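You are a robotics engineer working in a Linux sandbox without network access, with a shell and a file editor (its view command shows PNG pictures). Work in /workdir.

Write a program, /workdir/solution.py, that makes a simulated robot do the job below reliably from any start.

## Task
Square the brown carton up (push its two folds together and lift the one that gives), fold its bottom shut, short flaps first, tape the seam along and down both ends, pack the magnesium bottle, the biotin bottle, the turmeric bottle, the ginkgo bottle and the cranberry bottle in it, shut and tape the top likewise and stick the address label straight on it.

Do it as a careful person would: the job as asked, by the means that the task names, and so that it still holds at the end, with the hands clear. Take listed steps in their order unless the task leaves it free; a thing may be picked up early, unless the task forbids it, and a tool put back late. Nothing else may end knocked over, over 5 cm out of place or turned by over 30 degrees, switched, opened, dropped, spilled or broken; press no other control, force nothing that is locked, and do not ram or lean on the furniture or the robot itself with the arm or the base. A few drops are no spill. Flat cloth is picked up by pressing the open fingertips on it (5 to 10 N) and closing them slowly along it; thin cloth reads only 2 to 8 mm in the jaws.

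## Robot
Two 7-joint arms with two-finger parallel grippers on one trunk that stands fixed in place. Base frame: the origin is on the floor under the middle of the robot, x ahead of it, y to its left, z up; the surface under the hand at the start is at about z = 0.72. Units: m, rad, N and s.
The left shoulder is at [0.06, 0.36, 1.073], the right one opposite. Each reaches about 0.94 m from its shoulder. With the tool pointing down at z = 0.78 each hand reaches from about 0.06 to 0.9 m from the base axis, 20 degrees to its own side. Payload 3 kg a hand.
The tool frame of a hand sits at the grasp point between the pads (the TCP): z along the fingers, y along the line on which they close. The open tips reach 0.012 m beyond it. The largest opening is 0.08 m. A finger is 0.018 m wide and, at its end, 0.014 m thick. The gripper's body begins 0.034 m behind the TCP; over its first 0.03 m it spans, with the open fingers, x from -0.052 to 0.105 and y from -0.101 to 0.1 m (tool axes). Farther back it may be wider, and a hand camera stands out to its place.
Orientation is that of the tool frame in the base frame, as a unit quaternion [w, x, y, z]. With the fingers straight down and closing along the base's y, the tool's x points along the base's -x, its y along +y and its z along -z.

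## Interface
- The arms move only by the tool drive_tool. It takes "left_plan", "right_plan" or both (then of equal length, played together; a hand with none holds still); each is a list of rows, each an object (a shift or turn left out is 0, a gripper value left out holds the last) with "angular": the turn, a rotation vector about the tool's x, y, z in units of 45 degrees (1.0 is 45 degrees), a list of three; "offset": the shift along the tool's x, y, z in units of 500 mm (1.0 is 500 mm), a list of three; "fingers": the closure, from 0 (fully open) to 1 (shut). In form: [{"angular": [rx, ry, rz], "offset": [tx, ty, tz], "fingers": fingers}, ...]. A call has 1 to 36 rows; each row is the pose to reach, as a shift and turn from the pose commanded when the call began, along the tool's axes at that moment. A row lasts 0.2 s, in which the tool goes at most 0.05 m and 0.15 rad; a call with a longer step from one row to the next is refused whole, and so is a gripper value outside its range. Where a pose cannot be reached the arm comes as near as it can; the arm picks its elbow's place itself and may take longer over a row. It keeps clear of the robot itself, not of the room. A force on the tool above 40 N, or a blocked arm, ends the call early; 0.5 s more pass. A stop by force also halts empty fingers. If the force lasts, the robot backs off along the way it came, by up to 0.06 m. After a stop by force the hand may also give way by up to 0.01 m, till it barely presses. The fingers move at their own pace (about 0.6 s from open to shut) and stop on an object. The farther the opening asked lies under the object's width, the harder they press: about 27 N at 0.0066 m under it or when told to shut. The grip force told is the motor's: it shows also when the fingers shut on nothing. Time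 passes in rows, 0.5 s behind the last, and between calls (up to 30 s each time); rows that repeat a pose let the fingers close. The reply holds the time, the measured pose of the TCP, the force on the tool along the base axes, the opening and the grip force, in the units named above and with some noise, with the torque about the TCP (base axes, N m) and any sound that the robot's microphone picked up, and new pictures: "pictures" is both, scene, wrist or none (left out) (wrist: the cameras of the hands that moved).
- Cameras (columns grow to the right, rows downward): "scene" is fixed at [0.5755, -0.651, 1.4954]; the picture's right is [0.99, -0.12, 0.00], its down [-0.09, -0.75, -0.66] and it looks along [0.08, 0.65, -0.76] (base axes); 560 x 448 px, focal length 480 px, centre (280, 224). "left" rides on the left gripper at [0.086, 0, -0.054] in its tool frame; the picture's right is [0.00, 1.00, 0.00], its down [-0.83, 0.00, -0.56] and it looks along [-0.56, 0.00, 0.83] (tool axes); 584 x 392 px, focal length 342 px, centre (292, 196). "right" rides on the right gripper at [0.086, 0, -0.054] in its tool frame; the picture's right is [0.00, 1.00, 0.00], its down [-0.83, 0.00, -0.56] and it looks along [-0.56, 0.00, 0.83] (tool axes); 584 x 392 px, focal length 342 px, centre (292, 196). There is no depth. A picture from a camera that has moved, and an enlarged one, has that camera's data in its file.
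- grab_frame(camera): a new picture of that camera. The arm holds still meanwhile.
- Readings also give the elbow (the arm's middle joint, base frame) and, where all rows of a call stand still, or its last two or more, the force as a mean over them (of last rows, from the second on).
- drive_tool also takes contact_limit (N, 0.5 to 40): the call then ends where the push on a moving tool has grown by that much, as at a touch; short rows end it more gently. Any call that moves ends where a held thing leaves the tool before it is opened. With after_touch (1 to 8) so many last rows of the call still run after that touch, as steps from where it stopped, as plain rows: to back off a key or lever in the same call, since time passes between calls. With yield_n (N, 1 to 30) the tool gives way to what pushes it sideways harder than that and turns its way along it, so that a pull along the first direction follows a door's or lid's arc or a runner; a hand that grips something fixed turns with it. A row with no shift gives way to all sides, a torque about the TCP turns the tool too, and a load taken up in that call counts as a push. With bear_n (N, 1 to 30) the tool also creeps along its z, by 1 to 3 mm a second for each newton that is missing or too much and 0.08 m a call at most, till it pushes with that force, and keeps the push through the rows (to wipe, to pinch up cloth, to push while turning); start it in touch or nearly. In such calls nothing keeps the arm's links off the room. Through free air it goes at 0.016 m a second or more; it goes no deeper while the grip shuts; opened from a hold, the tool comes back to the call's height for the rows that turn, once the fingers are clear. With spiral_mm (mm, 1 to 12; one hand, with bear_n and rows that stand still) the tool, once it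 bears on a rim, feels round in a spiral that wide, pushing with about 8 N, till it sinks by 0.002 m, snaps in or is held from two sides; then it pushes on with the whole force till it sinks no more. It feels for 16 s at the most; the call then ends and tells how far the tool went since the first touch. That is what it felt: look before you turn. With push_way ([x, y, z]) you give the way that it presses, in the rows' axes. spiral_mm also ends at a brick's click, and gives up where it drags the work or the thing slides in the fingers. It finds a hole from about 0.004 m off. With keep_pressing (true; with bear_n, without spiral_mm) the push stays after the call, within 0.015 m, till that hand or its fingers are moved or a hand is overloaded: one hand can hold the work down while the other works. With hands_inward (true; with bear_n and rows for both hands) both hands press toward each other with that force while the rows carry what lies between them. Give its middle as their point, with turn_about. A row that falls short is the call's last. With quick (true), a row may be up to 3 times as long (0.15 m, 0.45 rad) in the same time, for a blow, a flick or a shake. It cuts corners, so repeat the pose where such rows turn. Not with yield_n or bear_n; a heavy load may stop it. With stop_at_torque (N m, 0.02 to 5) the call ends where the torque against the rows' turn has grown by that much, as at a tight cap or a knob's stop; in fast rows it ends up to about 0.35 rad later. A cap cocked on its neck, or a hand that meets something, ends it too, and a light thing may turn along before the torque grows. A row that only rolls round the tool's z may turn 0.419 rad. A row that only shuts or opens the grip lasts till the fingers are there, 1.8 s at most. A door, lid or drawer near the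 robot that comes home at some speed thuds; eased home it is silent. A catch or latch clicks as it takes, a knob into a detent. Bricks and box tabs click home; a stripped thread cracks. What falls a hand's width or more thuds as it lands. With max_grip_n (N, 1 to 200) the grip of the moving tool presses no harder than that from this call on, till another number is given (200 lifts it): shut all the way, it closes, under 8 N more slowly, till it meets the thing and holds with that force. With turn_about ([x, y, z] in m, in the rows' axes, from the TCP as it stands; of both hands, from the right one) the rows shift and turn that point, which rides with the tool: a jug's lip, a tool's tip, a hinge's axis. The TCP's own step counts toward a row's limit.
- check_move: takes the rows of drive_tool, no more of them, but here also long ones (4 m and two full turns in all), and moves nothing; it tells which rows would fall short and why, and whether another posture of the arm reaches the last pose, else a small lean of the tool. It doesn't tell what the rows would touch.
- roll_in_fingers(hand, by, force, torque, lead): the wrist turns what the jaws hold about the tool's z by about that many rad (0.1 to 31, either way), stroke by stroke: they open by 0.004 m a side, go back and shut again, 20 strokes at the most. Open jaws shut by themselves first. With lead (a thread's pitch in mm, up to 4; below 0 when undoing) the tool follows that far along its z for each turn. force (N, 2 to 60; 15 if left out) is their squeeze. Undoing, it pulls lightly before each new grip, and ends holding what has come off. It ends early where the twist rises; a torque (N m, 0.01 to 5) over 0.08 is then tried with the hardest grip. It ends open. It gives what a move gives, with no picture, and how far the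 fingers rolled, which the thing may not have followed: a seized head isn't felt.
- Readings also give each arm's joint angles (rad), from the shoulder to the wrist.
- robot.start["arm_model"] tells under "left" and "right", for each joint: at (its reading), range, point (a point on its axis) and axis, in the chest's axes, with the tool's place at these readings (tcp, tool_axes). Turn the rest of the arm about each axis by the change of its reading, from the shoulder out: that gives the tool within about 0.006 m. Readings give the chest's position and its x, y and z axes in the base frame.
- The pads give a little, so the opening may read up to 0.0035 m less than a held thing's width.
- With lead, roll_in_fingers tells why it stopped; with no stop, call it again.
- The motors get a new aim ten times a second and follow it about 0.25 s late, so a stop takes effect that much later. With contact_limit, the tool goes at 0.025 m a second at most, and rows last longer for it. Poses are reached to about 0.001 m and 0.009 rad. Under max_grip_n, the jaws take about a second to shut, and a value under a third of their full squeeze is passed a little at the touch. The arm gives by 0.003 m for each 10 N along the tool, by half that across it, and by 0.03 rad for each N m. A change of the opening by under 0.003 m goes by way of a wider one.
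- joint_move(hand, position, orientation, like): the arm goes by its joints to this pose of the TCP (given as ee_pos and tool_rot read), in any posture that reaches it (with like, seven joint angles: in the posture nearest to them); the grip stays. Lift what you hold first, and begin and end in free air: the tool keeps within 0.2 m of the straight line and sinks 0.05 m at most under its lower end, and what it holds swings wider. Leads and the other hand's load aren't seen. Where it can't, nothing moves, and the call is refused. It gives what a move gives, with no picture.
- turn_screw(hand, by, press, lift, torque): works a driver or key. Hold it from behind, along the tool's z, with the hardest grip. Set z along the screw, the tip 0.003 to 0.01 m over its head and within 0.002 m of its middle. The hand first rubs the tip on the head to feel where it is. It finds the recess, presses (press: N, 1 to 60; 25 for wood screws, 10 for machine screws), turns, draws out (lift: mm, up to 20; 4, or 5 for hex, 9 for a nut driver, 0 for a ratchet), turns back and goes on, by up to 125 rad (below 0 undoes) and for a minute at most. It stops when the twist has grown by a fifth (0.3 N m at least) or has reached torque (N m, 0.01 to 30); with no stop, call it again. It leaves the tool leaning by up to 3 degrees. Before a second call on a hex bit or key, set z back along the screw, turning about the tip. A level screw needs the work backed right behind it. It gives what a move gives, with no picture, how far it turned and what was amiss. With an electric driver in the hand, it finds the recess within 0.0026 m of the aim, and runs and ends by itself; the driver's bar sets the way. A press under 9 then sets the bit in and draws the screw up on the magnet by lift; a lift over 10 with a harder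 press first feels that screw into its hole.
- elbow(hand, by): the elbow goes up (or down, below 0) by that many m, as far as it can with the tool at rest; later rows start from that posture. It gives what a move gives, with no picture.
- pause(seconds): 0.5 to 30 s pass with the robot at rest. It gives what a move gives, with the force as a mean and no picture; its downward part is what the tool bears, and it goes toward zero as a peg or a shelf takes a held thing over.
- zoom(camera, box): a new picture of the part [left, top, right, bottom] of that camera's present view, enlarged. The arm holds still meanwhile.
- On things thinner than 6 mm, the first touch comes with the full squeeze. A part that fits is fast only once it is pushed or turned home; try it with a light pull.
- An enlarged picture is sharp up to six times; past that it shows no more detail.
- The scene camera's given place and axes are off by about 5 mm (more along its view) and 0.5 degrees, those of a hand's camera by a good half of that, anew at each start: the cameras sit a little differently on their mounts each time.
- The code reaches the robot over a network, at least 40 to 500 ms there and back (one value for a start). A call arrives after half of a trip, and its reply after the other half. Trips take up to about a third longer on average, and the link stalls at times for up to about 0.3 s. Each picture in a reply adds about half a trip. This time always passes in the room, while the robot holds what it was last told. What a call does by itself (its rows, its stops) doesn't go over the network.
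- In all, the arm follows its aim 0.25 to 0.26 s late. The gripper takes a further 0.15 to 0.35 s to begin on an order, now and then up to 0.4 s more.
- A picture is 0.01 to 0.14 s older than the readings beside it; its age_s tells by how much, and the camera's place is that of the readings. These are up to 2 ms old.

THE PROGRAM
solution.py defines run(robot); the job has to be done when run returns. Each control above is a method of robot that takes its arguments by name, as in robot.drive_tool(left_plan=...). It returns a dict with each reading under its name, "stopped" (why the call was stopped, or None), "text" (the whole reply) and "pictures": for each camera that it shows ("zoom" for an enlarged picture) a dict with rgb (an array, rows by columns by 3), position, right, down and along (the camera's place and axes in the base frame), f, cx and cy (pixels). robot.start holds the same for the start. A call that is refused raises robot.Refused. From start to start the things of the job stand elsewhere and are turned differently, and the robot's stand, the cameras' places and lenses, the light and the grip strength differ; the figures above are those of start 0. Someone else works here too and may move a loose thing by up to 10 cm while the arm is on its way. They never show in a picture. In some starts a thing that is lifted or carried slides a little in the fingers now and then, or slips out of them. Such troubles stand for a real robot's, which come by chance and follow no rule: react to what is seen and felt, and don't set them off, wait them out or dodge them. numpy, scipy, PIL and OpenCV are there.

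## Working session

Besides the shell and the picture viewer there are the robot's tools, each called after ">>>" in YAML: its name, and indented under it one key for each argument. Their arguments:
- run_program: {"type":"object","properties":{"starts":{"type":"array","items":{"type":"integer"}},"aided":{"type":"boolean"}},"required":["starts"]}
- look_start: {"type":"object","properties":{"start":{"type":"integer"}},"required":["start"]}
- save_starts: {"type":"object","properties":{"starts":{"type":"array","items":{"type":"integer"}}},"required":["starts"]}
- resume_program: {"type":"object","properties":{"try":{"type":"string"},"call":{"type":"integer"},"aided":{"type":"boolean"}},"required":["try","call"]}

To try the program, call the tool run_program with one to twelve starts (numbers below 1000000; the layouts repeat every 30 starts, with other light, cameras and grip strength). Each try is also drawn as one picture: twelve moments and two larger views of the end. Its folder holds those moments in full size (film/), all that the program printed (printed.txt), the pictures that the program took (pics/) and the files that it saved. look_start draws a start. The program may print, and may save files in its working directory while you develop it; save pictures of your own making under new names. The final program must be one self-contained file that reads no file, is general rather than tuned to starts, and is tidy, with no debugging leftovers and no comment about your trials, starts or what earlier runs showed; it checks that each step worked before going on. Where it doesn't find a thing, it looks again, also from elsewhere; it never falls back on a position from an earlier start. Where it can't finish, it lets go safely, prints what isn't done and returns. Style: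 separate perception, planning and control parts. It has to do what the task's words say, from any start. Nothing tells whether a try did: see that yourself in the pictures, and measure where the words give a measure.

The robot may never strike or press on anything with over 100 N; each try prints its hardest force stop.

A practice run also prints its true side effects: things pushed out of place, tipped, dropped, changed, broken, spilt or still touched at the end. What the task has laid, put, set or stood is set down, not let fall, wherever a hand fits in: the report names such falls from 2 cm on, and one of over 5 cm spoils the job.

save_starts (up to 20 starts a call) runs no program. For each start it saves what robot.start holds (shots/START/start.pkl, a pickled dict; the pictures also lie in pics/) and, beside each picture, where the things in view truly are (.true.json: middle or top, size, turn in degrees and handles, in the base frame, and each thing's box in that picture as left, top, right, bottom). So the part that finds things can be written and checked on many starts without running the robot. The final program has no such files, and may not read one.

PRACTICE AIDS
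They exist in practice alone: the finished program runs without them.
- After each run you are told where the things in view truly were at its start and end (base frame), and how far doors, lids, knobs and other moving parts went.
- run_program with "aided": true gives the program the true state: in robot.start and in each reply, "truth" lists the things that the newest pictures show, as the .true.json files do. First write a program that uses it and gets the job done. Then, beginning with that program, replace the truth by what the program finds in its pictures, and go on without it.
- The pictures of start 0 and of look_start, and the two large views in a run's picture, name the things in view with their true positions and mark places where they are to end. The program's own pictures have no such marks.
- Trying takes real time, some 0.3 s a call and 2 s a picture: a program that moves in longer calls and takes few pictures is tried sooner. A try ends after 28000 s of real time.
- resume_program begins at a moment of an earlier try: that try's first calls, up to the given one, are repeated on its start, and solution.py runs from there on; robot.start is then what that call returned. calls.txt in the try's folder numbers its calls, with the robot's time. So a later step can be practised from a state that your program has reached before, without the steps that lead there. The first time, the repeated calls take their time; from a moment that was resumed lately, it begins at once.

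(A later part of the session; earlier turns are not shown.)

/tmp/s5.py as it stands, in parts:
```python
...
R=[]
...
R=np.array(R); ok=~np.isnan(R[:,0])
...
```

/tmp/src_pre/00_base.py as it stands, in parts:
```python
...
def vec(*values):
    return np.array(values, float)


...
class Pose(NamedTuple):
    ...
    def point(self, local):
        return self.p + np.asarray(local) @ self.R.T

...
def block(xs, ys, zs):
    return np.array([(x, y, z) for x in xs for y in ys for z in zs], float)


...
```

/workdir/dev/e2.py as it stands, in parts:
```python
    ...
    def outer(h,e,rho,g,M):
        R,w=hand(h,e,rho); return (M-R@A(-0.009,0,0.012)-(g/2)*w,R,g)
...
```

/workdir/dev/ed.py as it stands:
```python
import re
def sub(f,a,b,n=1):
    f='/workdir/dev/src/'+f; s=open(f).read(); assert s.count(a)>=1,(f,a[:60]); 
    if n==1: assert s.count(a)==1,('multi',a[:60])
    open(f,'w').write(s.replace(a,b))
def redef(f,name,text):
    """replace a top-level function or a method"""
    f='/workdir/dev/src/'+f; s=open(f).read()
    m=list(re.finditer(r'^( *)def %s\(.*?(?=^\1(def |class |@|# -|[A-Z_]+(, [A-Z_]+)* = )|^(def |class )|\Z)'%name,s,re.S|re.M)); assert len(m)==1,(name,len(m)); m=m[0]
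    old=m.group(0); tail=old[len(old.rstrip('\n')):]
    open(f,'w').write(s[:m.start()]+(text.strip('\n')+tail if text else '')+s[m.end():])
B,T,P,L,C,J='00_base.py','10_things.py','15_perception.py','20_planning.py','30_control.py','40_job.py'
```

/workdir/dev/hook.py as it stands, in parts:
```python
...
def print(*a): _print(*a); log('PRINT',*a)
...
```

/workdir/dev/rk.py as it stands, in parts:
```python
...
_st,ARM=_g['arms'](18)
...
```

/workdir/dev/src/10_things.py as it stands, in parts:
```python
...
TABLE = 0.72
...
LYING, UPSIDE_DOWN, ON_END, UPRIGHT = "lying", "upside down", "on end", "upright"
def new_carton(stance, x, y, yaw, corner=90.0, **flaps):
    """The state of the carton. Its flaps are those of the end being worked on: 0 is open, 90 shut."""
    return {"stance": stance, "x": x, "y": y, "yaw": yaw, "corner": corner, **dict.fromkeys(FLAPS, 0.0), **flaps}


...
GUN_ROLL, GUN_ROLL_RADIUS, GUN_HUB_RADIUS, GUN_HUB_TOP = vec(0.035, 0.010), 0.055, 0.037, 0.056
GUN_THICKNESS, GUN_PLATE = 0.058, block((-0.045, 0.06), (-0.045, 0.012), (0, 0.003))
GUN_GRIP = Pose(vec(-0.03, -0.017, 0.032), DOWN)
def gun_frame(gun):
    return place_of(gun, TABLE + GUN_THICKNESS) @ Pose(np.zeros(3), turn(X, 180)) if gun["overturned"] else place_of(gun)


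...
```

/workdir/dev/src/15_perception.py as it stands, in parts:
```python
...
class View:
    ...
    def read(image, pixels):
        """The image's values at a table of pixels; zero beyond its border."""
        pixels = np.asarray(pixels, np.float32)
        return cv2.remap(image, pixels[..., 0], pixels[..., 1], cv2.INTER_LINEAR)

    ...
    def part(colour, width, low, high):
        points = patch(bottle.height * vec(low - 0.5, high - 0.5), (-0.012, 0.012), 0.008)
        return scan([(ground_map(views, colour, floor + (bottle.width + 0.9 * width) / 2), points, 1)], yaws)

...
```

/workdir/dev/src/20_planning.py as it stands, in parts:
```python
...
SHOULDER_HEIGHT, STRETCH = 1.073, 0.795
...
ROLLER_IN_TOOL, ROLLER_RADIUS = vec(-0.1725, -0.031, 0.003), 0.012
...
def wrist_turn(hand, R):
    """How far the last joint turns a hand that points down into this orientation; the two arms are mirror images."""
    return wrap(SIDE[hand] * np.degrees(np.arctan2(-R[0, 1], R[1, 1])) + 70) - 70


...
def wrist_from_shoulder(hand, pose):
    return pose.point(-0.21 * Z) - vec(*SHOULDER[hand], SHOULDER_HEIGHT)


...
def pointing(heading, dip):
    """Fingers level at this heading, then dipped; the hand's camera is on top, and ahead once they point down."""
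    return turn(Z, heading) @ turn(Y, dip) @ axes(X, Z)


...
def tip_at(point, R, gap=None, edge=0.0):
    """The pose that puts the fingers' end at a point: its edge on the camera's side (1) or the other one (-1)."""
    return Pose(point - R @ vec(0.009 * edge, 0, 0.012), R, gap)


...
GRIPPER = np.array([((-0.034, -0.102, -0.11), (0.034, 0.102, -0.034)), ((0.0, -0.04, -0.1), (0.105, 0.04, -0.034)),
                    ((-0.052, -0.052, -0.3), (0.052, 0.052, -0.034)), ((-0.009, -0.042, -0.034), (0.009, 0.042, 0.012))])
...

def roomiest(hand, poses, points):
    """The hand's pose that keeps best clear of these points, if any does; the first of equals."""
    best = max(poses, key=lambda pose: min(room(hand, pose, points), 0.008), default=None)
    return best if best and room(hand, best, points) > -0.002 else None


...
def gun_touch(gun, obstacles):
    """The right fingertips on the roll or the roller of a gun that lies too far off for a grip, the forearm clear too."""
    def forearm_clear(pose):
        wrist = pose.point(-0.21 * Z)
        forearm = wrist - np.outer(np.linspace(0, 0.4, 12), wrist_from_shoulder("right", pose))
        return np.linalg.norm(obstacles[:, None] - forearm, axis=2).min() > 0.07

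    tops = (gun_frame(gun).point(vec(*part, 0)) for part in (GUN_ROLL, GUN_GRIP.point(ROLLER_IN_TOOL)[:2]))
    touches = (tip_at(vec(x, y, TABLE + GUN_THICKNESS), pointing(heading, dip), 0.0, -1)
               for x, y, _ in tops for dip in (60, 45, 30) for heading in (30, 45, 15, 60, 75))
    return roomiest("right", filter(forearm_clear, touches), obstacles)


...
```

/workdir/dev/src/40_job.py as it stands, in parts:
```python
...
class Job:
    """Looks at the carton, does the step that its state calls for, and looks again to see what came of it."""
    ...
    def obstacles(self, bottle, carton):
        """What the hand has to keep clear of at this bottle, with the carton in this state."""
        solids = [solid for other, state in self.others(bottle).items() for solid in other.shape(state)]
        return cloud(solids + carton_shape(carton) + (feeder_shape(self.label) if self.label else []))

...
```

```bash
cd /workdir; cat dev/src/00_base.py dev/src/30_control.py; cat dev/hook.py; cat mk.sh; cat dev/mkstate.py
```

```text
"""Set up a flat carton, tape its bottom, pack five bottles, tape its top and label it.

The parts: geometry, the things of the job, perception (pictures to places), planning (places to
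paths of the hands), control (paths to calls of the robot) and the job, which runs and checks each step.
Lengths are in metres and angles in degrees; places are in the base frame unless said otherwise.
"""
from collections import Counter
from typing import NamedTuple, Optional

import cv2
import numpy as np
from scipy.spatial.transform import Rotation

# ======================================================================================== geometry

X, Y, Z = np.eye(3)
HANDS = ("left", "right")
SIDE = {"left": 1, "right": -1}


def vec(*values):
    return np.array(values, float)


def unit(v):
    return np.asarray(v, float) / np.linalg.norm(v)


def cos(degrees):
    return np.cos(np.radians(degrees))


def sin(degrees):
    return np.sin(np.radians(degrees))


def wrap(degrees, period=360):
    """The same angle, brought as near to zero as its period allows."""
    return (degrees + period / 2) % period - period / 2


def turn(axis, degrees):
    return Rotation.from_rotvec(unit(axis) * np.radians(degrees)).as_matrix()


def rotation_between(start, end):
    """The rotation vector (rad, in the axes of start) that leads from one orientation to another."""
    return Rotation.from_matrix(start.T @ end).as_rotvec()


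def axes(z, x):
    """The orientation with this z axis and its x axis as near to x as can be."""
    z = unit(z)
    x = unit(x - z * (x @ z))
    return np.column_stack([x, np.cross(z, x), z])


class Pose(NamedTuple):
    """A frame; for a hand also the opening of its fingers (None leaves them as they are)."""
    p: np.ndarray
    R: np.ndarray
    gap: Optional[float] = None

    def moved(self, shift):
        return self._replace(p=self.p + shift)

    def opened(self, gap):
        return self._replace(gap=gap)

    def at_height(self, z):
        return self._replace(p=vec(self.p[0], self.p[1], z))

    def point(self, local):
        return self.p + np.asarray(local) @ self.R.T

    def local(self, point):
        return (np.asarray(point) - self.p) @ self.R

    def inverse(self):
        return Pose(-self.p @ self.R, self.R.T)

    def __matmul__(self, other):
        return Pose(self.point(other.p), self.R @ other.R, other.gap)


def level(x, y, z, yaw):
    return Pose(vec(x, y, z), turn(Z, yaw))


def box(corner, a, b, c):
    """The eight corners of the box spanned by three edges."""
    return np.array([corner + i * a + j * b + k * c for i in (0, 1) for j in (0, 1) for k in (0, 1)])


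def block(xs, ys, zs):
    return np.array([(x, y, z) for x in xs for y in ys for z in zs], float)


def drum(x, y, radius, low, high, sides=24):
    """The corners of an upright prism that stands for a cylinder."""
    angles = np.arange(sides) * 360 / sides
    return np.array([(x + radius * cos(a), y + radius * sin(a), z) for z in (low, high) for a in angles])


DOWN = axes(-Z, -X)

# ========================================================================================= control


class Trouble(Exception):
    """A move did not go as planned; the step may be tried again."""


class GiveUp(Exception):
    """The job cannot be finished."""


class Arms:
    """Drives the two arms along poses given in the base frame."""

    def __init__(self, robot):
        self.robot = robot
        self.reply = robot.start
        self.aim = {hand: self.pose(hand) for hand in HANDS}
        self.sounds = []

    def pose(self, hand):
        w, x, y, z = self.reply[hand + "_tool_rot"]
        return Pose(np.array(self.reply[hand + "_ee_pos"], float), Rotation.from_quat([x, y, z, w]).as_matrix())

    def gap(self, hand):
        return self.reply[hand + "_finger_gap"]

    def force(self, hand):
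        return np.array(self.reply.get(hand + "_mean force", self.reply[hand + "_wrist_force"]), float)

    def move(self, step=0.04, swing=0.12, **arguments):
        """Lead one hand or both through their waypoints, in rows of at most step m and swing rad.

        Tells whether a touch that was asked for (contact_limit) ended the move.
        """
        ways = {hand: arguments.pop(hand) for hand in HANDS if hand in arguments}
        ways = {hand: [way] if isinstance(way, Pose) else list(way) for hand, way in ways.items()}
        rows = {hand: [] for hand in ways}
        here = dict(self.aim)
        for goals in zip(*ways.values()):
            legs = {hand: (here[hand], goal, rotation_between(here[hand].R, goal.R)) for hand, goal in zip(ways, goals)}
            count = max(max(np.linalg.norm(goal.p - start.p) / step, np.linalg.norm(spin) / swing)
                        for start, goal, spin in legs.values())
            count = max(1, int(np.ceil(count - 1e-6)))
            for hand, (start, goal, spin) in legs.items():
                rows[hand] += [Pose(start.p + k * (goal.p - start.p),
                                    start.R @ Rotation.from_rotvec(k * spin).as_matrix(), goal.gap)
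                               for k in np.arange(1, count + 1) / count]
                here[hand] = goal
        total = len(next(iter(rows.values())))
        return any(self._drive({hand: row[i:i + 36] for hand, row in rows.items()}, arguments)
                   for i in range(0, total, 36))

    def _drive(self, rows, options):
        plans = {hand + "_plan": [self._row(hand, pose) for pose in poses] for hand, poses in rows.items()}
        self.reply = self.robot.drive_tool(**plans, **options)
        self.sounds += [line for line in self.reply["text"].splitlines() if line.startswith("heard")]
        stopped = self.reply["stopped"]
        short = [hand for hand in rows if hand + " hand out of reach" in self.reply["text"]]
        for hand, poses in rows.items():
            led_astray = stopped or hand in short or "bear_n" in options
            self.aim[hand] = self.pose(hand) if led_astray else poses[-1].opened(None)
        if stopped:
            if "contact_limit" in options and "as much as was asked" in stopped:
                return True
            raise Trouble(stopped)
        for hand in short:
            if np.linalg.norm(self.aim[hand].p - rows[hand][-1].p) > 0.015:
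                raise Trouble(f"the {hand} hand does not reach its goal")
        return False

    def _row(self, hand, pose):
        start = self.aim[hand]
        row = {"offset": (start.local(pose.p) / 0.5).tolist(),
               "angular": (rotation_between(start.R, pose.R) / (np.pi / 4)).tolist()}
        if pose.gap is not None:
            row["fingers"] = float(np.clip(1 - pose.gap / 0.08, 0, 1))
        return row

    def shift(self, hand, shift, **options):
        return self.move(**{hand: self.aim[hand].moved(shift)}, **options)

    def grip(self, hand, gap):
        self.move(**{hand: self.aim[hand].opened(gap)}, max_grip_n=200)
        return self.gap(hand)

    def press(self, hand, force, rows=5):
        """Bear straight down with this force and keep doing so while the other hand works."""
        here = self.aim[hand]
        self.move(**{hand: [here] * rows}, bear_n=force, push_way=(-Z @ here.R).tolist(), keep_pressing=True)

    def heard(self):
        """The sounds since this was last asked."""
        sounds, self.sounds = self.sounds, []
        return " ".join(sounds)

    def lean_on(self, hand, way, force):
        """Set a hand down gently at the end of its way, and keep bearing down there."""
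        self.move(**{hand: way[:-1] + [way[-1].moved(0.018 * Z)]})
        self.move(**{hand: way[-1].moved(-0.002 * Z)}, step=0.005, contact_limit=6)
        self.press(hand, force, 8)

    def weigh(self, hand, seconds=0.6):
        self.reply = self.robot.pause(seconds=seconds)
        return self.force(hand)

    def settle(self, **goals):
        """Go to these poses and take out what the arms miss them by; gives what had to be added to each."""
        self.move(**goals, step=0.005)
        for _ in range(2):
            self.move(**{hand: self.aim[hand].moved(0.7 * (goal.p - self.pose(hand).p)) for hand, goal in goals.items()})
        return {hand: self.aim[hand].p - goal.p for hand, goal in goals.items()}

    def rise(self, height, *hands):
        """Lift those of the hands that are lower than this."""
        low = {hand: within_stretch(hand, self.aim[hand].at_height(height)) for hand in hands if self.aim[hand].p[2] < height - 0.005}
        if low:
            self.move(**low)

    def repose(self, hand, pose, posture):
        """Go to a pose in free air by the joints, ending near the named posture."""
        x, y, z, w = Rotation.from_matrix(pose.R).as_quat().tolist()
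        try:
            self.reply = self.robot.joint_move(hand=hand, position=pose.p.tolist(), orientation=[w, x, y, z],
                                               like=joints_for(hand, posture, pose.R))
        except self.robot.Refused as refusal:
            raise Trouble(str(refusal)) from refusal
        self.aim[hand] = self.pose(hand)

    def picture(self, hand):
        return self.robot.grab_frame(camera=hand)["pictures"][hand]


class Roller:
    """Leads the roller of the tape gun, which the right hand holds, over the carton by feel."""

    def __init__(self, arms, lid, pivot):
        self.arms, self.lid = arms, lid
        self.shift = Pose(np.zeros(3), turn(Y, pivot))
        self.weight = None

    def pose(self, x, z, slant, yaw=0.0):
        return self.lid @ gun_pose(x, z, slant, yaw) @ self.shift.inverse()

    def place(self, hand_pose):
        return self.lid.local((hand_pose @ self.shift).point(ROLLER_IN_TOOL))

    def meet_wall(self, point):
        """Touch the far wall at this point; gives the trim, by which the hand has to be led off its plan."""
        arms = self.arms
        self.weight = arms.weigh("right", 1.0)
        miss = self.place(arms.pose("right")) - self.place(arms.aim["right"])
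        if not arms.move(right=self.pose(point.x - 0.018, point.z, 0), step=0.003, contact_limit=2):
            raise Trouble("the tape gun did not meet the carton")
        return vec(self.place(arms.pose("right"))[0] - point.x, 0, 0) - miss

    def follow(self, path, trim):
        """Roll along the path, mending the trim by the force with which the carton bears the roller."""
        first_trim = trim
        for point in path:
            on_a_face = point.force > 0 and point.bearing % 90 == 0
            for _ in range(7):
                sunk = trim - point.give * point.force * point.normal
                self.arms.move(right=self.pose(point.x, point.z, point.slant).moved(self.lid.R @ sunk), step=0.008, swing=0.06)
                excess = (self.arms.force("right") - self.weight) @ self.lid.R @ point.normal - point.force
                too_light = on_a_face and point.force + excess < 4.7
                may_sink = point.force > 0 and (first_trim - trim) @ point.normal < 0.022
                trim = trim + point.normal * np.clip((1.2 if too_light else 0.5) * point.give * excess, -0.002 * may_sink, 0.002)
                if not (too_light and may_sink):
                    break
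            if on_a_face and point.force + excess < 1.5:
                raise Trouble("the roller has lost the carton")
        return trim

    def tear_off(self, point):
        """Draw the gun off the near wall till the tape snaps on its blade, swinging the wrist away from the shoulder."""
        self.arms.move(right=self.pose(point.x - 0.038, point.z, 65, 4), step=0.01)
        self.arms.move(right=self.pose(point.x - 0.068, 0, 60, 16), step=0.01)
        self.arms.move(right=self.pose(point.x - 0.068, 0.1, 45, 22))



# ---- dev hook
import pickle as _pk, os as _os, time as _time, traceback as _tb, json as _json
from PIL import Image as _Im
_L=open('log.txt','w')
_print=print
def log(*a): _print(*a,file=_L,flush=True)
def print(*a): _print(*a); log('PRINT',*a)
np.set_printoptions(precision=3,suppress=True,linewidth=200)
class _Rob:
    def __init__(s,r): s._r=r; s.n=0; s.start=r.start; s.Refused=r.Refused; s.truth={}; s.t=0; s.C=open('trace.txt','w')
    def __getattr__(s,k):
        f=getattr(s._r,k)
        def g(**kw):
            fr=[x for x in _tb.extract_stack() if x.name in Job.__dict__ or x.name in Roller.__dict__]
            where='%s:%d'%(fr[-1].name,fr[-1].lineno) if fr else ''
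            try: r=f(**kw)
            except s.Refused as e: log('REFUSED',where,str(e)[:200]); raise
            s.n+=1; s.t=r.get('time_s',s.t)
            if r.get('truth'): s.truth={t['name']:t for t in r['truth']}
            if 'left_ee_pos' in r:
                ex=[l for l in r['text'].split('\n') if not l.startswith(('left_','right_','time_s','chest','stops so far','left joints','right joints','pictures'))]
                print_=lambda *a:_print(*a,file=s.C,flush=True)
                print_(s.n,'%.0f'%s.t,k[:5],where,*['%s %s F%s g%.4f q%s'%(h[0].upper(),np.round(r[h+'_ee_pos'],4),np.round(r[h+'_wrist_force'],1),r[h+'_finger_gap'],np.round(r[h+'_joint angles'],1)) for h in HANDS if h+'_plan' in kw or kw.get('hand')==h],'|',' '.join(ex)[:260])
                ex=[l for l in ex if 'as much as was asked' not in l and l not in('heard: rip','heard: rip, rip')]
                if ex and k=='drive_tool': log('  TEXT',s.n,where,' '.join(ex)[:260])
            return r
        return g
def _fmt(c): return ' '.join('%s=%s'%(k,v if isinstance(v,str) else '%.3f'%v if k in 'xyz' else '%.0f'%v) for k,v in c.items()) if c else str(c)
_view=Job.view
def _v(s,hand):
    v=_view(s,hand); r=s.arms.robot; _Im.fromarray(v.rgb.astype(np.uint8)).save('v%03d.png'%r.n)
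    _pk.dump(dict(told=tuple(v.told),f=v.focal,c=v.centre,hand=hand,grey=v.camera.grey,mount=v.camera.mount,hands={h:tuple(s.arms.pose(h).opened(s.arms.gap(h))) for h in HANDS},truth=r.truth,carton=s.carton,expected=s.expected),open('v%03d.pkl'%r.n,'wb'))
    return v
Job.view=_v
_tc=track_carton
def track_carton(views,guesses):
    c,sup=_tc(views,guesses); T=_R.truth
    tr=' '.join(sorted('%s=%.0f'%(''.join(w[0] for w in n.split()[2:]),t['now']) for n,t in T.items() if 'now' in t and abs(t['now'])>2.5 and 'carton' in n))
    k=T.get('brown carton'); e=''
    if k and c:
        F=carton_frame(c); d=min((F.point(vec(s*WIDTH/2*cos(c['corner']),s*(WIDTH/2*sin(c['corner'])+CARD/2),0))-k['centre'] for s in (1,-1)),key=np.linalg.norm); e='err %s %.0f'%((d*1000).round(0),wrap(c['yaw']-k['yaw'],90))
    log('  see',_R.n,_fmt(c).replace('stance=',''),'sup %.2f'%sup,e,tr); return c,sup
def _wrap(name,tn):
    f=globals()[name]
    def g(views,*a):
        r=f(views,*a); t=_R.truth.get(tn(*a)); log('  '+name,_R.n,tn(*a),_fmt(r),'err %s'%((vec(r['x'],r['y'])-t['centre'][:2])*1000).round(0) +(' tilt %.0f'%t['tilt'] if t.get('tilt',0)>20 else '') if r and t else t and (t['centre'],t.get('tilt')) or ''); return r
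    globals()[name]=g
_wrap('find_gun',lambda:'red tape gun'); _wrap('find_bottle',lambda b,*a:b.name+' bottle'); _wrap('find_label',lambda *a:'address label')
_ns=Job.next_step
def _plain(o):
    if isinstance(o,Pose): return ('POSE',)+tuple(o)
    if isinstance(o,Camera): return ('CAM',o.__dict__)
    if isinstance(o,Bottle): return ('BOT',o.name)
    if isinstance(o,set): return {b for b in o if isinstance(b,str)}
    if isinstance(o,dict): return {(('BOT',k.name) if isinstance(k,Bottle) else k):_plain(v) for k,v in o.items()}
    return o
def _rich(o):
    if isinstance(o,tuple) and o and isinstance(o[0],str):
        if o[0]=='POSE': return Pose(*o[1:])
        if o[0]=='CAM': c=Camera(o[1]['hand']); c.__dict__.update(o[1]); return c
        if o[0]=='BOT': return next(b for b in BOTTLES if b.name==o[1])
    if isinstance(o,dict): return {_rich(k):_rich(v) for k,v in o.items()}
    return o
def _n(s):
    st=_ns(s); r=s.arms.robot; nm=st and st.__name__
    log('STEP',nm,'call',r.n,'t=%.0f'%r.t,'wall %.0f'%(_time.time()-_T0))
    _pk.dump({k:_plain(v) for k,v in s.__dict__.items() if k!='arms'},open('state%d.pkl'%r.n,'wb'))
    if nm in _CFG.get('stop',[]) or max(s.tries.values(),default=0)>_CFG.get('maxtries',99) or s.tries.get('trouble',0)>_CFG.get('maxtrouble',99): raise SystemError
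    return st
Job.next_step=_n
_ra=Roller.follow
def _r(s,path,trim):
    n=_R.n; trim=_ra(s,path,trim); log('  roll',n,_R.n-n,len(path),(trim*1000).round(0),'grip %.0f'%s.arms.reply['right_grasp_force']); return trim
Roller.follow=_r
_gs=find_gun_pivot
def find_gun_pivot(v,h):
    r=_gs(v,h); t=_R.truth.get('red tape gun'); log('  seat',_R.n,r and round(r,1),(h.local(t['centre'])*1000).round(1) if t else ''); return r
_ai=area_inside
def area_inside(v,c,k):
    r=_ai(v,c,k); log('  inside',_R.n,int(1e6*r),{n[:3]:t['centre'] for n,t in _R.truth.items() if 'bottle' in n}); return r
_ji=Job.__init__
def _i(s,r):
    global _J; _J=s; _ji(s,r); s.arms.rng=np.random.default_rng(int(1e4*abs(r.start['left_ee_pos'][0]+r.start['right_ee_pos'][1]))+_CFG.get('seed',0)); s.arms.fuse=None; s.arms.last=None; s.arms.made=Counter()
Job.__init__=_i
_dr=Arms._drive
def _d(s,rows,opt):
    h=next((h for h in HANDS if _J.in_hand[h]),None); held=h and _J.in_hand[h]
    if held!=s.last:
        s.last=held; s.fuse=None
        if held:
            kind='gun' if held=='gun' else 'bottle'; p,top,most=_CFG.get(kind,(0,0,0))
            if (kind=='bottle' or _J.carton['stance'] in _CFG.get('gunat',(UPRIGHT,))) and s.made[kind]<most and s.rng.random()<p: s.fuse=int(s.rng.integers(*top)); s.made[kind]+=1
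    if s.fuse is not None and h in rows:
        if s.fuse<len(rows[h]) and not opt:
            k=max(s.fuse,1); s.fuse=None; R=rows[h][:k+2]; R=R[:k]+[p.opened(.08) for p in R[k:] or R[-1:]]
            _dr(s,{h:R},opt); log('INJECT',_R.n,held if held=='gun' else held.name,s.aim[h].p); _dr(s,{h:[s.aim[h].moved(.03*Z)]},{}); _dr(s,{h:[s.aim[h].opened(0)]},{}); raise Trouble('injected')
        s.fuse-=len(rows[h])
    return _dr(s,rows,opt)
Arms._drive=_d
_run=run
def run(robot):
    global _R,_T0
    _R=_Rob(robot); _T0=_time.time()
    if _CFG.get('state'):
        def sv(s):
            s.__dict__.update(_rich(_pk.load(open(_CFG['state'],'rb')))); s.tries=Counter(); _R.n=_CFG.get('n',int(_CFG['state'].split('state')[-1][:-4])); exec(_CFG.get('pre',''),{**globals(),'s':s})
        Job.survey=sv
    try: _run(_R)
    except SystemError: log('STOPPED by dev')
    except Exception: log(_tb.format_exc()[-1500:]); raise
    log('END t=%.0f calls %d wall %.0f'%(_R.t,_R.n,_time.time()-_T0))
#!/bin/bash
# mk.sh final | mk.sh "{cfg}"
cd /workdir
if [ "$1" = final ]; then cat dev/src/*.py > solution.py
else (cat dev/src/*.py; echo "_CFG=${1:-dict()}"; cat dev/hook.py; [ -n "$2" ] && cat $2) > solution.py; fi
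python3 -m pyflakes solution.py 2>/dev/null | head; python3 -m py_compile solution.py; wc -l solution.py
# mkstate.py run n "python statements on s": a state file for resuming a final-form run
import sys,pickle,glob,json
from collections import Counter
exec(open('/workdir/dev/rk.py').read())
exec(open('/workdir/dev/src/30_control.py').read()); exec(open('/workdir/dev/src/40_job.py').read())
run,n=sys.argv[1],int(sys.argv[2])
Arms.__init__=lambda s,r:None
s=Job(None); P=[p for p in pics(run) if not p.startswith('000')]
for h in HANDS: _cams[run,h]=s.cameras[h]
it=iter(P); s.views_from=lambda **k:[loadp(run,next(it)) for h in k]
s.survey(); del s.views_from
exec(sys.argv[3])
H=open('/workdir/dev/hook.py').read(); exec(H[H.index('def _plain'):H.index('def _rich')])
pickle.dump({k:_plain(v) for k,v in s.__dict__.items() if k!='arms'},open('/workdir/runs/%s/state%d.pkl'%(run,n),'wb'))
print(s.table_edge,s.gun,s.label,s.bottles)
```

```bash
cd /workdir; cat /tmp/scan0.py; cat dev/rk.py; grep -n "GUN_\|def gun_\|def find_gun\|def find_fallen" dev/src/10_things.py dev/src/15_perception.py; sed -n '/^def find_gun(/,/^def find_gun_pivot/p' dev/src/15_perception.py
```

```text
exec(open('/workdir/dev/rk.py').read())
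exec(open('/workdir/dev/src/30_control.py').read()); exec(open('/workdir/dev/src/40_job.py').read())
import sys,time
from collections import Counter
from multiprocessing import Pool
Arms.__init__=lambda s,r:None
A_=ARM['left']
def dense(way):
    out=[way[0]]
    for a,b in zip(way,way[1:]):
        sp=rotation_between(a.R,b.R); n=int(max(np.linalg.norm(b.p-a.p)/.04,np.linalg.norm(sp)/.2))+1
        out+=[Pose(a.p+k*(b.p-a.p),a.R@Rotation.from_rotvec(k*sp).as_matrix()) for k in np.arange(1,n+1)/n]
    return out
def go(way,hand='left'):
    a=ARM[hand]; g=way[0]; b=g.moved(-.035*g.R[:,2]); top=within_stretch(hand,b.at_height(1.08))
    q=np.array(joints_for(hand,'down',g.R)); worst=0;m=9
    q,e=a.ik(top.p,top.R,q,n=80,centre=.02)
    if e>.002: return 'start',0
    for i,p in enumerate(dense([top,b.at_height(.905),b]+way)):
        q,e=a.ik(p.p,p.R,q,n=12,centre=.02)
        mm=np.minimum(q-a.lim[:,0],a.lim[:,1]-q)
        if e>.004: return 'fail j%d'%(mm.argmin()+1),i
        m=min(m,mm.min())
    return 'ok',m
def one(seed):
    r=np.random.default_rng(seed); s=Job(None); s.table_edge=.544; s.label=dict(x=.925,y=.22,yaw=0.,z=.795)
    s.carton=new_carton(UPRIGHT,.647,-.235,0,92,left=-88.,right=-88.); k=r.integers(5); b=BOTTLES[k]
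    P=[(.61,.12),(.65,.23),(.71,.11),(.745,.22),(.82,.1)]
    s.bottles={o.name:standing_at(*(p+r.normal(0,.012,2))) for o,p in list(zip(BOTTLES,P))[k+1:]}
    while 1:
        pl=dict(stance=LYING,x=r.uniform(.57,.86),y=r.uniform(-.02,.3),yaw=r.uniform(-180,180),floor=TABLE)
        if all(distance(pl,o)>.06 for o in s.bottles.values()) and distance(pl,s.label)>.1: break
    s.bottles[b.name]=pl; hist=[]; p0=dict(pl)
    for _ in range(5):
        pl=s.bottles[b.name]; g=raising_grips(b,pl,s.obstacles(b,s.carton)); h=s.height_over_others(b)
        if g: hist.append('raise '+go([g[0]]+raising_way(*g,h)+[g[1]])[0]); break
        w=s.way_to_shift(b,pl,s.carton)
        if w:
            g,goal,end=w; hist.append('shift '+go([g]+[p.at_height(h) for p in (g,g._replace(p=end.p),Pose(end.p,half_turn('left',g.R,end.R)),end)]+[end])[0]); s.bottles[b.name]=goal
        elif len(s.bottles)>1: hist.append('wait'); del s.bottles[next(iter(s.bottles))]; s.bottles={b.name:pl}
        else: hist.append('STUCK'); break
    return tuple(hist),p0


# offline reach with the new sources
import pickle,glob
_g={}
exec(open('/workdir/dev/off.py').read(),_g)
exec(open('/workdir/dev/pt.py').read())
_st,ARM=_g['arms'](18)
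def opts(hand,poses,n=12):
    if isinstance(poses,Pose): poses=[poses]
    _g['options'](ARM[hand],[(p.p,p.R) for p in poses],n)
def follow(hand,poses,posture):
    q=np.array(POSTURES[posture][hand] if isinstance(posture,str) else posture,float); a=ARM[hand]; out=[]
    for p in poses:
        q,e=a.ik(p.p,p.R,q,n=60,centre=0.02); m=np.minimum(q-a.lim[:,0],a.lim[:,1]-q); out.append((round(e,3),round(m.min(),2),int(m.argmin())+1))
    return out,q.round(2)
def loadv(run,n):
    d=pickle.load(open('/workdir/runs/%s/v%03d.pkl'%(run,n),'rb')); cam=Camera(d['hand']); cam.grey=d['grey']; cam.mount=d['mount']
    p,R,_=d['told']; pic=dict(position=p,right=R[:,0],down=R[:,1],along=R[:,2],f=d['f'],cx=d['c'][0]+.5,cy=d['c'][1]+.5,rgb=np.array(Image.open('/workdir/runs/%s/v%03d.png'%(run,n))))
    v=View(pic,cam,{h:Pose(*t) for h,t in d['hands'].items()}); v.d=d; return v

import json
_cams={}
def loadp(run,name):
    f='/workdir/runs/%s/pics/%s'%(run,name); j=json.load(open(f+'.json')); j['rgb']=np.array(Image.open(f+'.png').convert('RGB')); hand=name.split('_')[1]
    cam=_cams.setdefault((run,hand),Camera(hand)); Rc=np.column_stack([j[k] for k in ('right','down','along')])
    Rl=np.column_stack([(0,1,0),unit((-.83,0,-.56)),unit((-.56,0,.83))]); R=Rc@Rl.T
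    return View(j,cam,{hand:Pose(np.array(j['position'])-R@vec(.086,0,-.054),R,.08)})
def pics(run,lo=0,hi=9999): return sorted((n for n in (f.split('/')[-1][:-4] for f in glob.glob('/workdir/runs/%s/pics/*.png'%run)) if 'scene' not in n and lo<=int(n.split('_')[0])<=hi),key=lambda n:int(n.split('_')[0]))
dev/src/10_things.py:107:GUN_HANDLE = block((-0.153, -0.024), (-0.027, -0.007), (0.014, 0.044))
dev/src/10_things.py:108:GUN_ROLL, GUN_ROLL_RADIUS, GUN_HUB_RADIUS, GUN_HUB_TOP = vec(0.035, 0.010), 0.055, 0.037, 0.056
dev/src/10_things.py:109:GUN_THICKNESS, GUN_PLATE = 0.058, block((-0.045, 0.06), (-0.045, 0.012), (0, 0.003))
dev/src/10_things.py:110:GUN_GRIP = Pose(vec(-0.03, -0.017, 0.032), DOWN)
dev/src/10_things.py:113:def gun_frame(gun):
dev/src/10_things.py:114:    return place_of(gun, TABLE + GUN_THICKNESS) @ Pose(np.zeros(3), turn(X, 180)) if gun["overturned"] else place_of(gun)
dev/src/10_things.py:117:def gun_shape(gun):
dev/src/10_things.py:119:    handle, hub = GUN_HANDLE, drum(*GUN_ROLL, GUN_HUB_RADIUS, GUN_HUB_TOP - 0.002, GUN_HUB_TOP)
dev/src/10_things.py:121:        handle = np.minimum(handle, (GUN_PLATE[:, 0].min(), 1, 1))
dev/src/10_things.py:122:        hub = np.maximum(drum(*GUN_ROLL, GUN_HUB_RADIUS, 0.004, 0.006), (-1, GUN_PLATE[:, 1].max(), 0))
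dev/src/15_perception.py:257:def find_gun(views, overturned=False):
dev/src/15_perception.py:258:    hub, handle = (ground_map(views, "red", TABLE + z) for z in (GUN_HUB_TOP, 0.04))
dev/src/15_perception.py:260:    disc, around = np.vstack([ring(0.012, GUN_ROLL, 4), ring(0.03, GUN_ROLL)]), ring(0.046, GUN_ROLL)
dev/src/15_perception.py:263:        bare = disc[:, 1] > GUN_PLATE[:, 1].max()
dev/src/15_perception.py:270:def find_fallen_gun(views):
dev/src/15_perception.py:274:def find_gun_pivot(view, hand):
dev/src/15_perception.py:285:    back, _, depth = hand.local(view.told.point(rays * np.ptp(GUN_HANDLE[:, 1]) / np.maximum(widths, 1)[:, None])).T
dev/src/15_perception.py:286:    return np.degrees(np.median(np.arctan2(GUN_GRIP.p[2] - GUN_HANDLE[:, 2].max() - depth, back)))
def find_gun(views, overturned=False):
    hub, handle = (ground_map(views, "red", TABLE + z) for z in (GUN_HUB_TOP, 0.04))
    yaws = np.arange(-180, 180, 5)
    disc, around = np.vstack([ring(0.012, GUN_ROLL, 4), ring(0.03, GUN_ROLL)]), ring(0.046, GUN_ROLL)
    bar = patch((-0.15, -0.035), (-0.018, -0.018))
    if overturned:
        bare = disc[:, 1] > GUN_PLATE[:, 1].max()
        disc, around, bar = (points * (1, -1) for points in (disc[bare], np.vstack([around, disc[~bare]]), bar[:-2]))
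    place, score = best_place(scan([(hub, disc, 0.5), (hub, around, -0.3), (handle, bar, 0.5)], yaws), yaws)
    gun, support = fit(gun_shape, {**place, "overturned": overturned}, PLACE, views, "red")
    return gun if score > 0.55 and support > (0.3 if overturned else 0.5) else None


def find_fallen_gun(views):
    return find_gun(views) or find_gun(views, overturned=True)


def find_gun_pivot(view, hand):
```

```bash
cd /workdir; ls runs/083_start121 runs/083_start121/film; cat runs/083_start121/printed.txt; sed -n 170,215p runs/083_start121/calls.txt | cut -c1-200; cat runs/083_start121/*.txt | grep -i "gun" | head -20 | cut -c1-300
```

```text
runs/083_start121:
calls.txt
film
film.png
pics
printed.txt
solution.py

runs/083_start121/film:
00_0s.png
01_24s.png
02_41s.png
03_64s.png
04_90s.png
05_117s.png
06_144s.png
07_187s.png
08_233s.png
09_291s.png
10_345s.png
11_411s.png
Trying again: stopped in row 29 (right hand): the held thing left the tool; the commanded pose is now the measured one
Giving up: the tape gun is nowhere to be seen
Not done: shutting and taping the bottom; packing the magnesium bottle; packing the biotin bottle; packing the turmeric bottle; packing the ginkgo bottle; packing the cranberry bottle; shutting and taping the top; sticking the label on
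170 344.9 s drive_tool
171 345.2 s grab_frame
172 347.4 s drive_tool
173 349.2 s drive_tool
174 350.2 s drive_tool
175 351.2 s drive_tool
176 352.7 s drive_tool
177 354.5 s drive_tool
178 355.9 s drive_tool
179 356.3 s grab_frame
180 357.8 s drive_tool
181 365.0 s drive_tool
182 366.8 s drive_tool
183 368.4 s drive_tool
184 369.6 s drive_tool
185 371.3 s drive_tool
186 372.7 s drive_tool
187 374.3 s drive_tool
188 376.8 s drive_tool
189 380.3 s joint_move
190 382.2 s drive_tool
191 382.5 s grab_frame
192 383.0 s grab_frame
193 385.3 s drive_tool
194 387.8 s drive_tool
195 388.1 s grab_frame
196 390.7 s drive_tool
197 391.0 s grab_frame
198 393.7 s drive_tool
199 394.0 s grab_frame
200 396.6 s drive_tool
201 397.0 s grab_frame
202 400.1 s drive_tool
203 400.4 s grab_frame
204 402.9 s drive_tool
205 403.3 s grab_frame
206 406.1 s drive_tool
207 406.4 s grab_frame
208 409.0 s drive_tool
209 409.3 s grab_frame
210 410.9 s drive_tool
Giving up: the tape gun is nowhere to be seen
```

```bash
cd /workdir; cat > /tmp/t4.py <<'E'
exec(open('/tmp/scan0.py').read())
s=Job(None); s.table_edge=.544; s.label=dict(x=.925,y=.22,yaw=0.,z=.795)
s.carton=new_carton(UPSIDE_DOWN,.646,-.123,0,88,left=42.,right=48.,far=88.,near=88.); home=dict(x=.729,y=-.437,yaw=11.,overturned=False)
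ob=s.obstacles(None,s.carton); a=ARM['right']
print(ob.min(0),ob.max(0))
for g in (dict(x=.975,y=-.18,yaw=-94,overturned=True),dict(x=.84,y=-.03,yaw=-70,overturned=False),dict(x=.9,y=-.1,yaw=-90,overturned=False)):
    tops = [gun_frame(g).point(vec(*part, 0)) for part in (GUN_ROLL, GUN_GRIP.point(ROLLER_IN_TOOL)[:2],(-.09,-.017))]
    for x,y,_ in tops:
        print(g,round(x,3),round(y,3))
        for dip in (75,60,45,30):
            row=[]
            for heading in (0,15,30,45,60,75,90):
                pose=tip_at(vec(x, y, TABLE + GUN_THICKNESS), pointing(heading, dip), 0.0, -1)
                local = pose.local(ob)[:, None]
                c=np.maximum(GRIPPER[:, 0] - local, local - GRIPPER[:, 1]).max(2).min()
                sl=STRETCH - np.linalg.norm(wrist_from_shoulder('right', pose))
                wrist = pose.point(-0.21 * Z); forearm = wrist - np.outer(np.linspace(0, 0.4, 12), wrist_from_shoulder("right", pose))
                row.append('%4d/%4d/%4d'%(c*1e3,sl*1e3,1e3*np.linalg.norm(ob[:, None] - forearm, axis=2).min()))
            print(dip,*row)
E
python3 /tmp/t4.py
```

```text
[ 0.535 -0.201  0.72 ] [1.015 0.275 0.964]
{'x': 0.975, 'y': -0.18, 'yaw': -94, 'overturned': True} 0.963 -0.214
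75  114/ -74/ 103   96/ -74/ 110   79/ -77/ 117   68/ -83/ 123   88/ -92/ 129  105/-103/ 132  104/-116/ 135
60   55/ -23/  82   53/ -22/  98   54/ -29/ 113   59/ -43/ 128   88/ -63/ 141  105/ -87/ 151  104/-113/ 155
45    1/  17/  50   15/  19/  75   42/   8/ 107   58/ -12/ 134   88/ -42/ 156  105/ -78/ 170  104/-117/ 175
30  -39/  44/  18   15/  46/  65   35/  32/ 110   58/   5/ 147   88/ -32/ 173  105/ -77/ 188  105/-125/ 193
{'x': 0.975, 'y': -0.18, 'yaw': -94, 'overturned': True} 1.013 -0.326
75  169/-113/ 169  139/-114/ 177  137/-119/ 185  172/-126/ 192  187/-136/ 196  183/-148/ 200  156/-161/ 202
60  113/ -61/ 156  100/ -63/ 175  137/ -74/ 193  172/ -91/ 208  187/-113/ 220  183/-138/ 226  156/-165/ 228
45   72/ -18/ 139   88/ -23/ 171  137/ -38/ 201  172/ -64/ 220  187/ -97/ 234  183/-135/ 243  156/-173/ 246
30   72/   9/ 128   86/   3/ 171  137/ -16/ 203  172/ -49/ 226  187/ -91/ 244  183/-137/ 256  157/-186/ 259
{'x': 0.975, 'y': -0.18, 'yaw': -94, 'overturned': True} 0.998 -0.091
75  148/-137/  54  140/-135/  57  107/-136/  61   90/-141/  66   94/-149/  72  109/-159/  75  129/-171/  77
60   78/ -87/  34   72/ -83/  38   67/ -86/  51   68/ -97/  67   75/-114/  80  109/-137/  89  139/-162/  94
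45    1/ -47/  11    6/ -40/  16   18/ -45/  37   46/ -62/  59   68/ -88/  76  108/-122/  90  139/-159/  99
30  -31/ -21/   1  -27/ -12/   6  -17/ -19/  10   46/ -40/  45   66/ -74/  75  108/-116/  95  139/-163/ 105
{'x': 0.84, 'y': -0.03, 'yaw': -70, 'overturned': False} 0.861 -0.059
75   16/ -19/  40   21/ -16/  37    9/ -16/  39    8/ -20/  45   -4/ -27/  47   -4/ -37/  49    2/ -48/  47
60  -24/  28/  25  -34/  35/  17  -29/  34/  27  -11/  25/  25  -12/   9/  32   -6/ -11/  45    2/ -36/  55
45  -51/  66/   6  -50/  76/   9  -50/  75/  10  -39/  61/  13  -17/  37/  30  -11/   5/  49    3/ -30/  60
30  -50/  89/   7  -47/ 102/   6  -48/ 100/   2  -51/  83/   4  -25/  52/  26  -14/  12/  49    3/ -33/  64
{'x': 0.84, 'y': -0.03, 'yaw': -70, 'overturned': False} 0.844 -0.18
75    5/  34/  61    1/  35/  71   -3/  33/  79   -9/  27/  87  -12/  19/  93  -14/   8/  98  -10/  -3/ 100
60  -32/  84/  37  -28/  87/  55  -22/  82/  71  -21/  69/  88  -21/  50/ 102  -16/  27/ 114  -10/   1/ 120
45  -49/ 123/  14  -45/ 128/  38  -25/ 120/  65  -29/ 101/  92  -28/  72/ 116  -16/  38/ 134   -8/   0/ 141
30  -51/ 148/   3  -45/ 153/  27  -30/ 143/  73  -33/ 119/ 112  -29/  82/ 141  -15/  39/ 160    0/  -8/ 166
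{'x': 0.84, 'y': -0.03, 'yaw': -70, 'overturned': False} 0.793 0.049
75   -8/  -6/  61    5/  -1/  58    7/   0/  55   15/  -1/  54   21/  -6/  53   21/ -15/  53   14/ -25/  52
60   -8/  37/  57  -13/  48/  45   -6/  52/  35  -19/  47/  33  -18/  35/  28  -19/  17/  26  -15/  -5/  26
45   -8/  71/  55  -21/  88/  34  -26/  93/   8  -43/  86/   4  -50/  68/   2  -44/  40/   6  -15/   6/   9
30   -8/  90/  41  -24/ 112/  10  -50/ 119/   3  -48/ 111/   9  -50/  87/   4  -50/  52/   2  -16/   9/   5
{'x': 0.9, 'y': -0.1, 'yaw': -90, 'overturned': False} 0.91 -0.135
75   63/ -40/  53   48/ -39/  58   38/ -40/  65   32/ -46/  71   29/ -54/  78   36/ -64/  84   51/ -76/  86
60    2/   8/  25    7/  12/  40   10/   8/  59   17/  -2/  74   22/ -20/  87   35/ -43/  97   51/ -69/ 104
45  -44/  48/   4  -35/  54/  16  -14/  48/  41   10/  30/  66   13/   3/  89   34/ -30/ 105   52/ -68/ 114
30  -48/  73/   2  -47/  81/   4  -28/  73/  28    0/  50/  69    7/  16/ 101   34/ -26/ 122   52/ -73/ 130
{'x': 0.9, 'y': -0.1, 'yaw': -90, 'overturned': False} 0.852 -0.242
75   20/  38/ 102   14/  38/ 110    3/  35/ 118    1/  28/ 125    8/  19/ 131    7/   8/ 136    9/  -3/ 138
60  -10/  89/  78    0/  89/  96  -11/  82/ 116    0/  67/ 136    8/  47/ 152    8/  23/ 162   21/  -3/ 166
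45  -10/ 129/  53  -12/ 130/  87  -14/ 119/ 122    0/  96/ 151    8/  66/ 175   13/  30/ 190   32/  -8/ 194
30  -12/ 154/  41  -23/ 155/  90  -14/ 140/ 135    0/ 112/ 173    8/  73/ 195   25/  28/ 206   44/ -19/ 209
{'x': 0.9, 'y': -0.1, 'yaw': -90, 'overturned': False} 0.883 -0.01
75   37/ -58/  51   53/ -54/  48   49/ -54/  44   36/ -57/  43   32/ -64/  42   12/ -73/  42   24/ -84/  44
60    4/ -11/  35   -4/  -3/  30    0/  -3/  22   -2/ -10/  20   12/ -25/  31    7/ -45/  31   24/ -69/  36
45  -17/  25/  11  -39/  37/   2  -50/  38/  10  -34/  26/   3   -6/   4/  11    4/ -25/  26   24/ -61/  39
30  -17/  48/   2  -51/  64/   7  -50/  65/   2  -49/  50/   2  -31/  21/   2    0/ -16/  12   24/ -62/  29
```

View /workdir/runs/083_start121/film/11_411s.png

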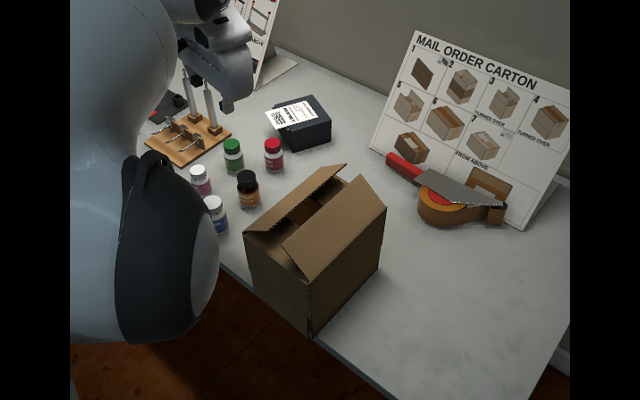

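```bash
cd /workdir; cat > /tmp/e.py <<'E'
exec(open('/workdir/dev/ed.py').read())
redef(L,'room','''def clearance(hand, pose, points):
    """How far a gripper keeps from these points, from the table and from the end of its arm's stretch."""
    local = pose.local(points)[:, None]
    lowest = min(pose.point(block(*part.T))[:, 2].min() for part in GRIPPER)
    slack = STRETCH - np.linalg.norm(wrist_from_shoulder(hand, pose))
    return min(np.maximum(GRIPPER[:, 0] - local, local - GRIPPER[:, 1]).max(2).min(), lowest - TABLE + 0.004, slack)


def room(hand, pose, points):
    """The clearance of a hand that comes from above, if its wrist can turn so far."""
    turnable = -190 < wrist_turn(hand, pose.R) < 76 - 100 * max(pose.R[0, 2], 0)
    return clearance(hand, pose, points) if turnable else -1.0
''')
redef(L,'roomiest','''def roomiest(hand, poses, points, measure=room):
    """The hand's pose that keeps best clear of these points, if any does; the first of equals."""
    best = max(poses, key=lambda pose: min(measure(hand, pose, points), 0.008), default=None)
    return best if best and measure(hand, best, points) > -0.002 else None
''')
sub(L,'for dip in (60, 45, 30) for heading in (30, 45, 15, 60, 75))','for dip in (60, 45, 75, 30) for heading in (30, 45, 15, 60, 75))')
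sub(L,'return roomiest("right", filter(forearm_clear, touches), obstacles)','return roomiest("right", filter(forearm_clear, touches), obstacles, clearance)')
E
python3 /tmp/e.py; grep -n "clearance" dev/src/*.py | head -30; python3 /tmp/t3.py
```

```text
dev/src/20_planning.py:325:def side_squeeze(hand, clearance):
dev/src/20_planning.py:327:    point = vec(-0.06, SIDE[hand] * (WIDTH / 2 + CARD + clearance), 0.029)
dev/src/20_planning.py:436:def clearance(hand, pose, points):
dev/src/20_planning.py:445:    """The clearance of a hand that comes from above, if its wrist can turn so far."""
dev/src/20_planning.py:447:    return clearance(hand, pose, points) if turnable else -1.0
dev/src/20_planning.py:530:    return roomiest("right", filter(forearm_clear, touches), obstacles, clearance)
dev/src/40_job.py:400:        for clearance in np.arange(-0.003, -0.0125, -0.0015):
dev/src/40_job.py:401:            arms.move(**{hand: frame @ side_squeeze(hand, clearance) for hand in HANDS}, step=0.004)
dev/src/40_job.py:408:        arms.move(**{hand: [way @ side_squeeze(hand, clearance) for way in frames[:-1]] for hand in HANDS}, step=0.02)
dev/src/40_job.py:409:        arms.move(**{hand: [frames[-1] @ side_squeeze(hand, c) for c in (clearance, 0.004, 0.025)] for hand in HANDS}, step=0.005)
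{'left': (0.08, 0.46, 0.17, 1.82, 1.38, 1.12, 0.94), 'right': (-0.65, 0.51, 0.53, 1.82, 0.99, 1.34, 0.93)}
touch [ 0.961 -0.215  0.793] [ 0.61  0.35 -0.71]
    forward ('FAIL j7 at 16', array([-1.4,  0.8,  1.4,  1.9, -0.6,  0.4, -3.6]), array([-0.1,  1.6,  0.7,  0.5, -0.4,  0.4, -3.6]))
    from the side ('FAIL j7 at 14', array([-0.5,  0.3,  0.3,  1.9,  0.9,  0.5,  1.7]), array([ 0.2,  1.3, -0.1,  0.8,  1. ,  0.5,  2. ]))
touch [ 0.849 -0.179  0.792] [ 0.25  0.07 -0.97]
    forward ('ok 0.05', array([-0.4,  0.3,  0.2,  1.7,  0. ,  0.9, -3.6]), array([-0.7,  0.9,  0.5,  1.7, -0.6,  0.4, -3.2]))
    from the side ('FAIL j7 at 0', array([ 0.8,  1.1, -1.6,  1.6,  1.3,  1.4,  2. ]), array([ 0.8,  1.1, -1.6,  1.6,  1.3,  1.5,  2. ]))
touch [ 0.853 -0.241  0.793] [ 0.25  0.43 -0.87]
    forward ('ok 0.49', array([ 0.3,  0.5, -0.7,  1.6,  0.9,  1.2,  1.4]), array([ 0.1,  0.9, -0.5,  1.6,  1.2,  0.9,  1.1]))
    from the side ('ok 0.32', array([-0.5,  0.4,  0.2,  1.6,  0.5,  1.1,  1.6]), array([-0.2,  0.8, -0. ,  1.6,  0.8,  0.7,  1.2]))
slide [-90, -11] ('ok 0.54', array([ 0.1,  0.8,  0. ,  1. , -0. ,  1.1, -1.5]), array([ 0.4,  0.8, -0.5,  2. ,  0.2,  0.4, -0.4]))
slide [-65, -180] ('ok 0.63', array([-0. ,  0.7, -0. ,  0.9,  0. ,  1.5, -1.2]), array([-0.5,  0.8,  0.4,  1.9, -0.5,  0.5, -2.9]))
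slide [-170, -11] ('ok 0.64', array([-0. ,  0.7,  0.1,  1. , -0. ,  1.4, -2.9]), array([ 0.2,  0.7, -0.3,  1.9,  0.5,  0.5, -0.6]))
-191.0 [-191, -180, -120, -60, 0, 0, 0, 0, 0, 0, 0]
('ok 0.14', array([-0.1, -0. , -0.1,  2.1, -0. ,  1.1, -3.5]), array([-0.1,  0.4, -0.1,  2.5,  0.2,  0.2, -0.3]))
```

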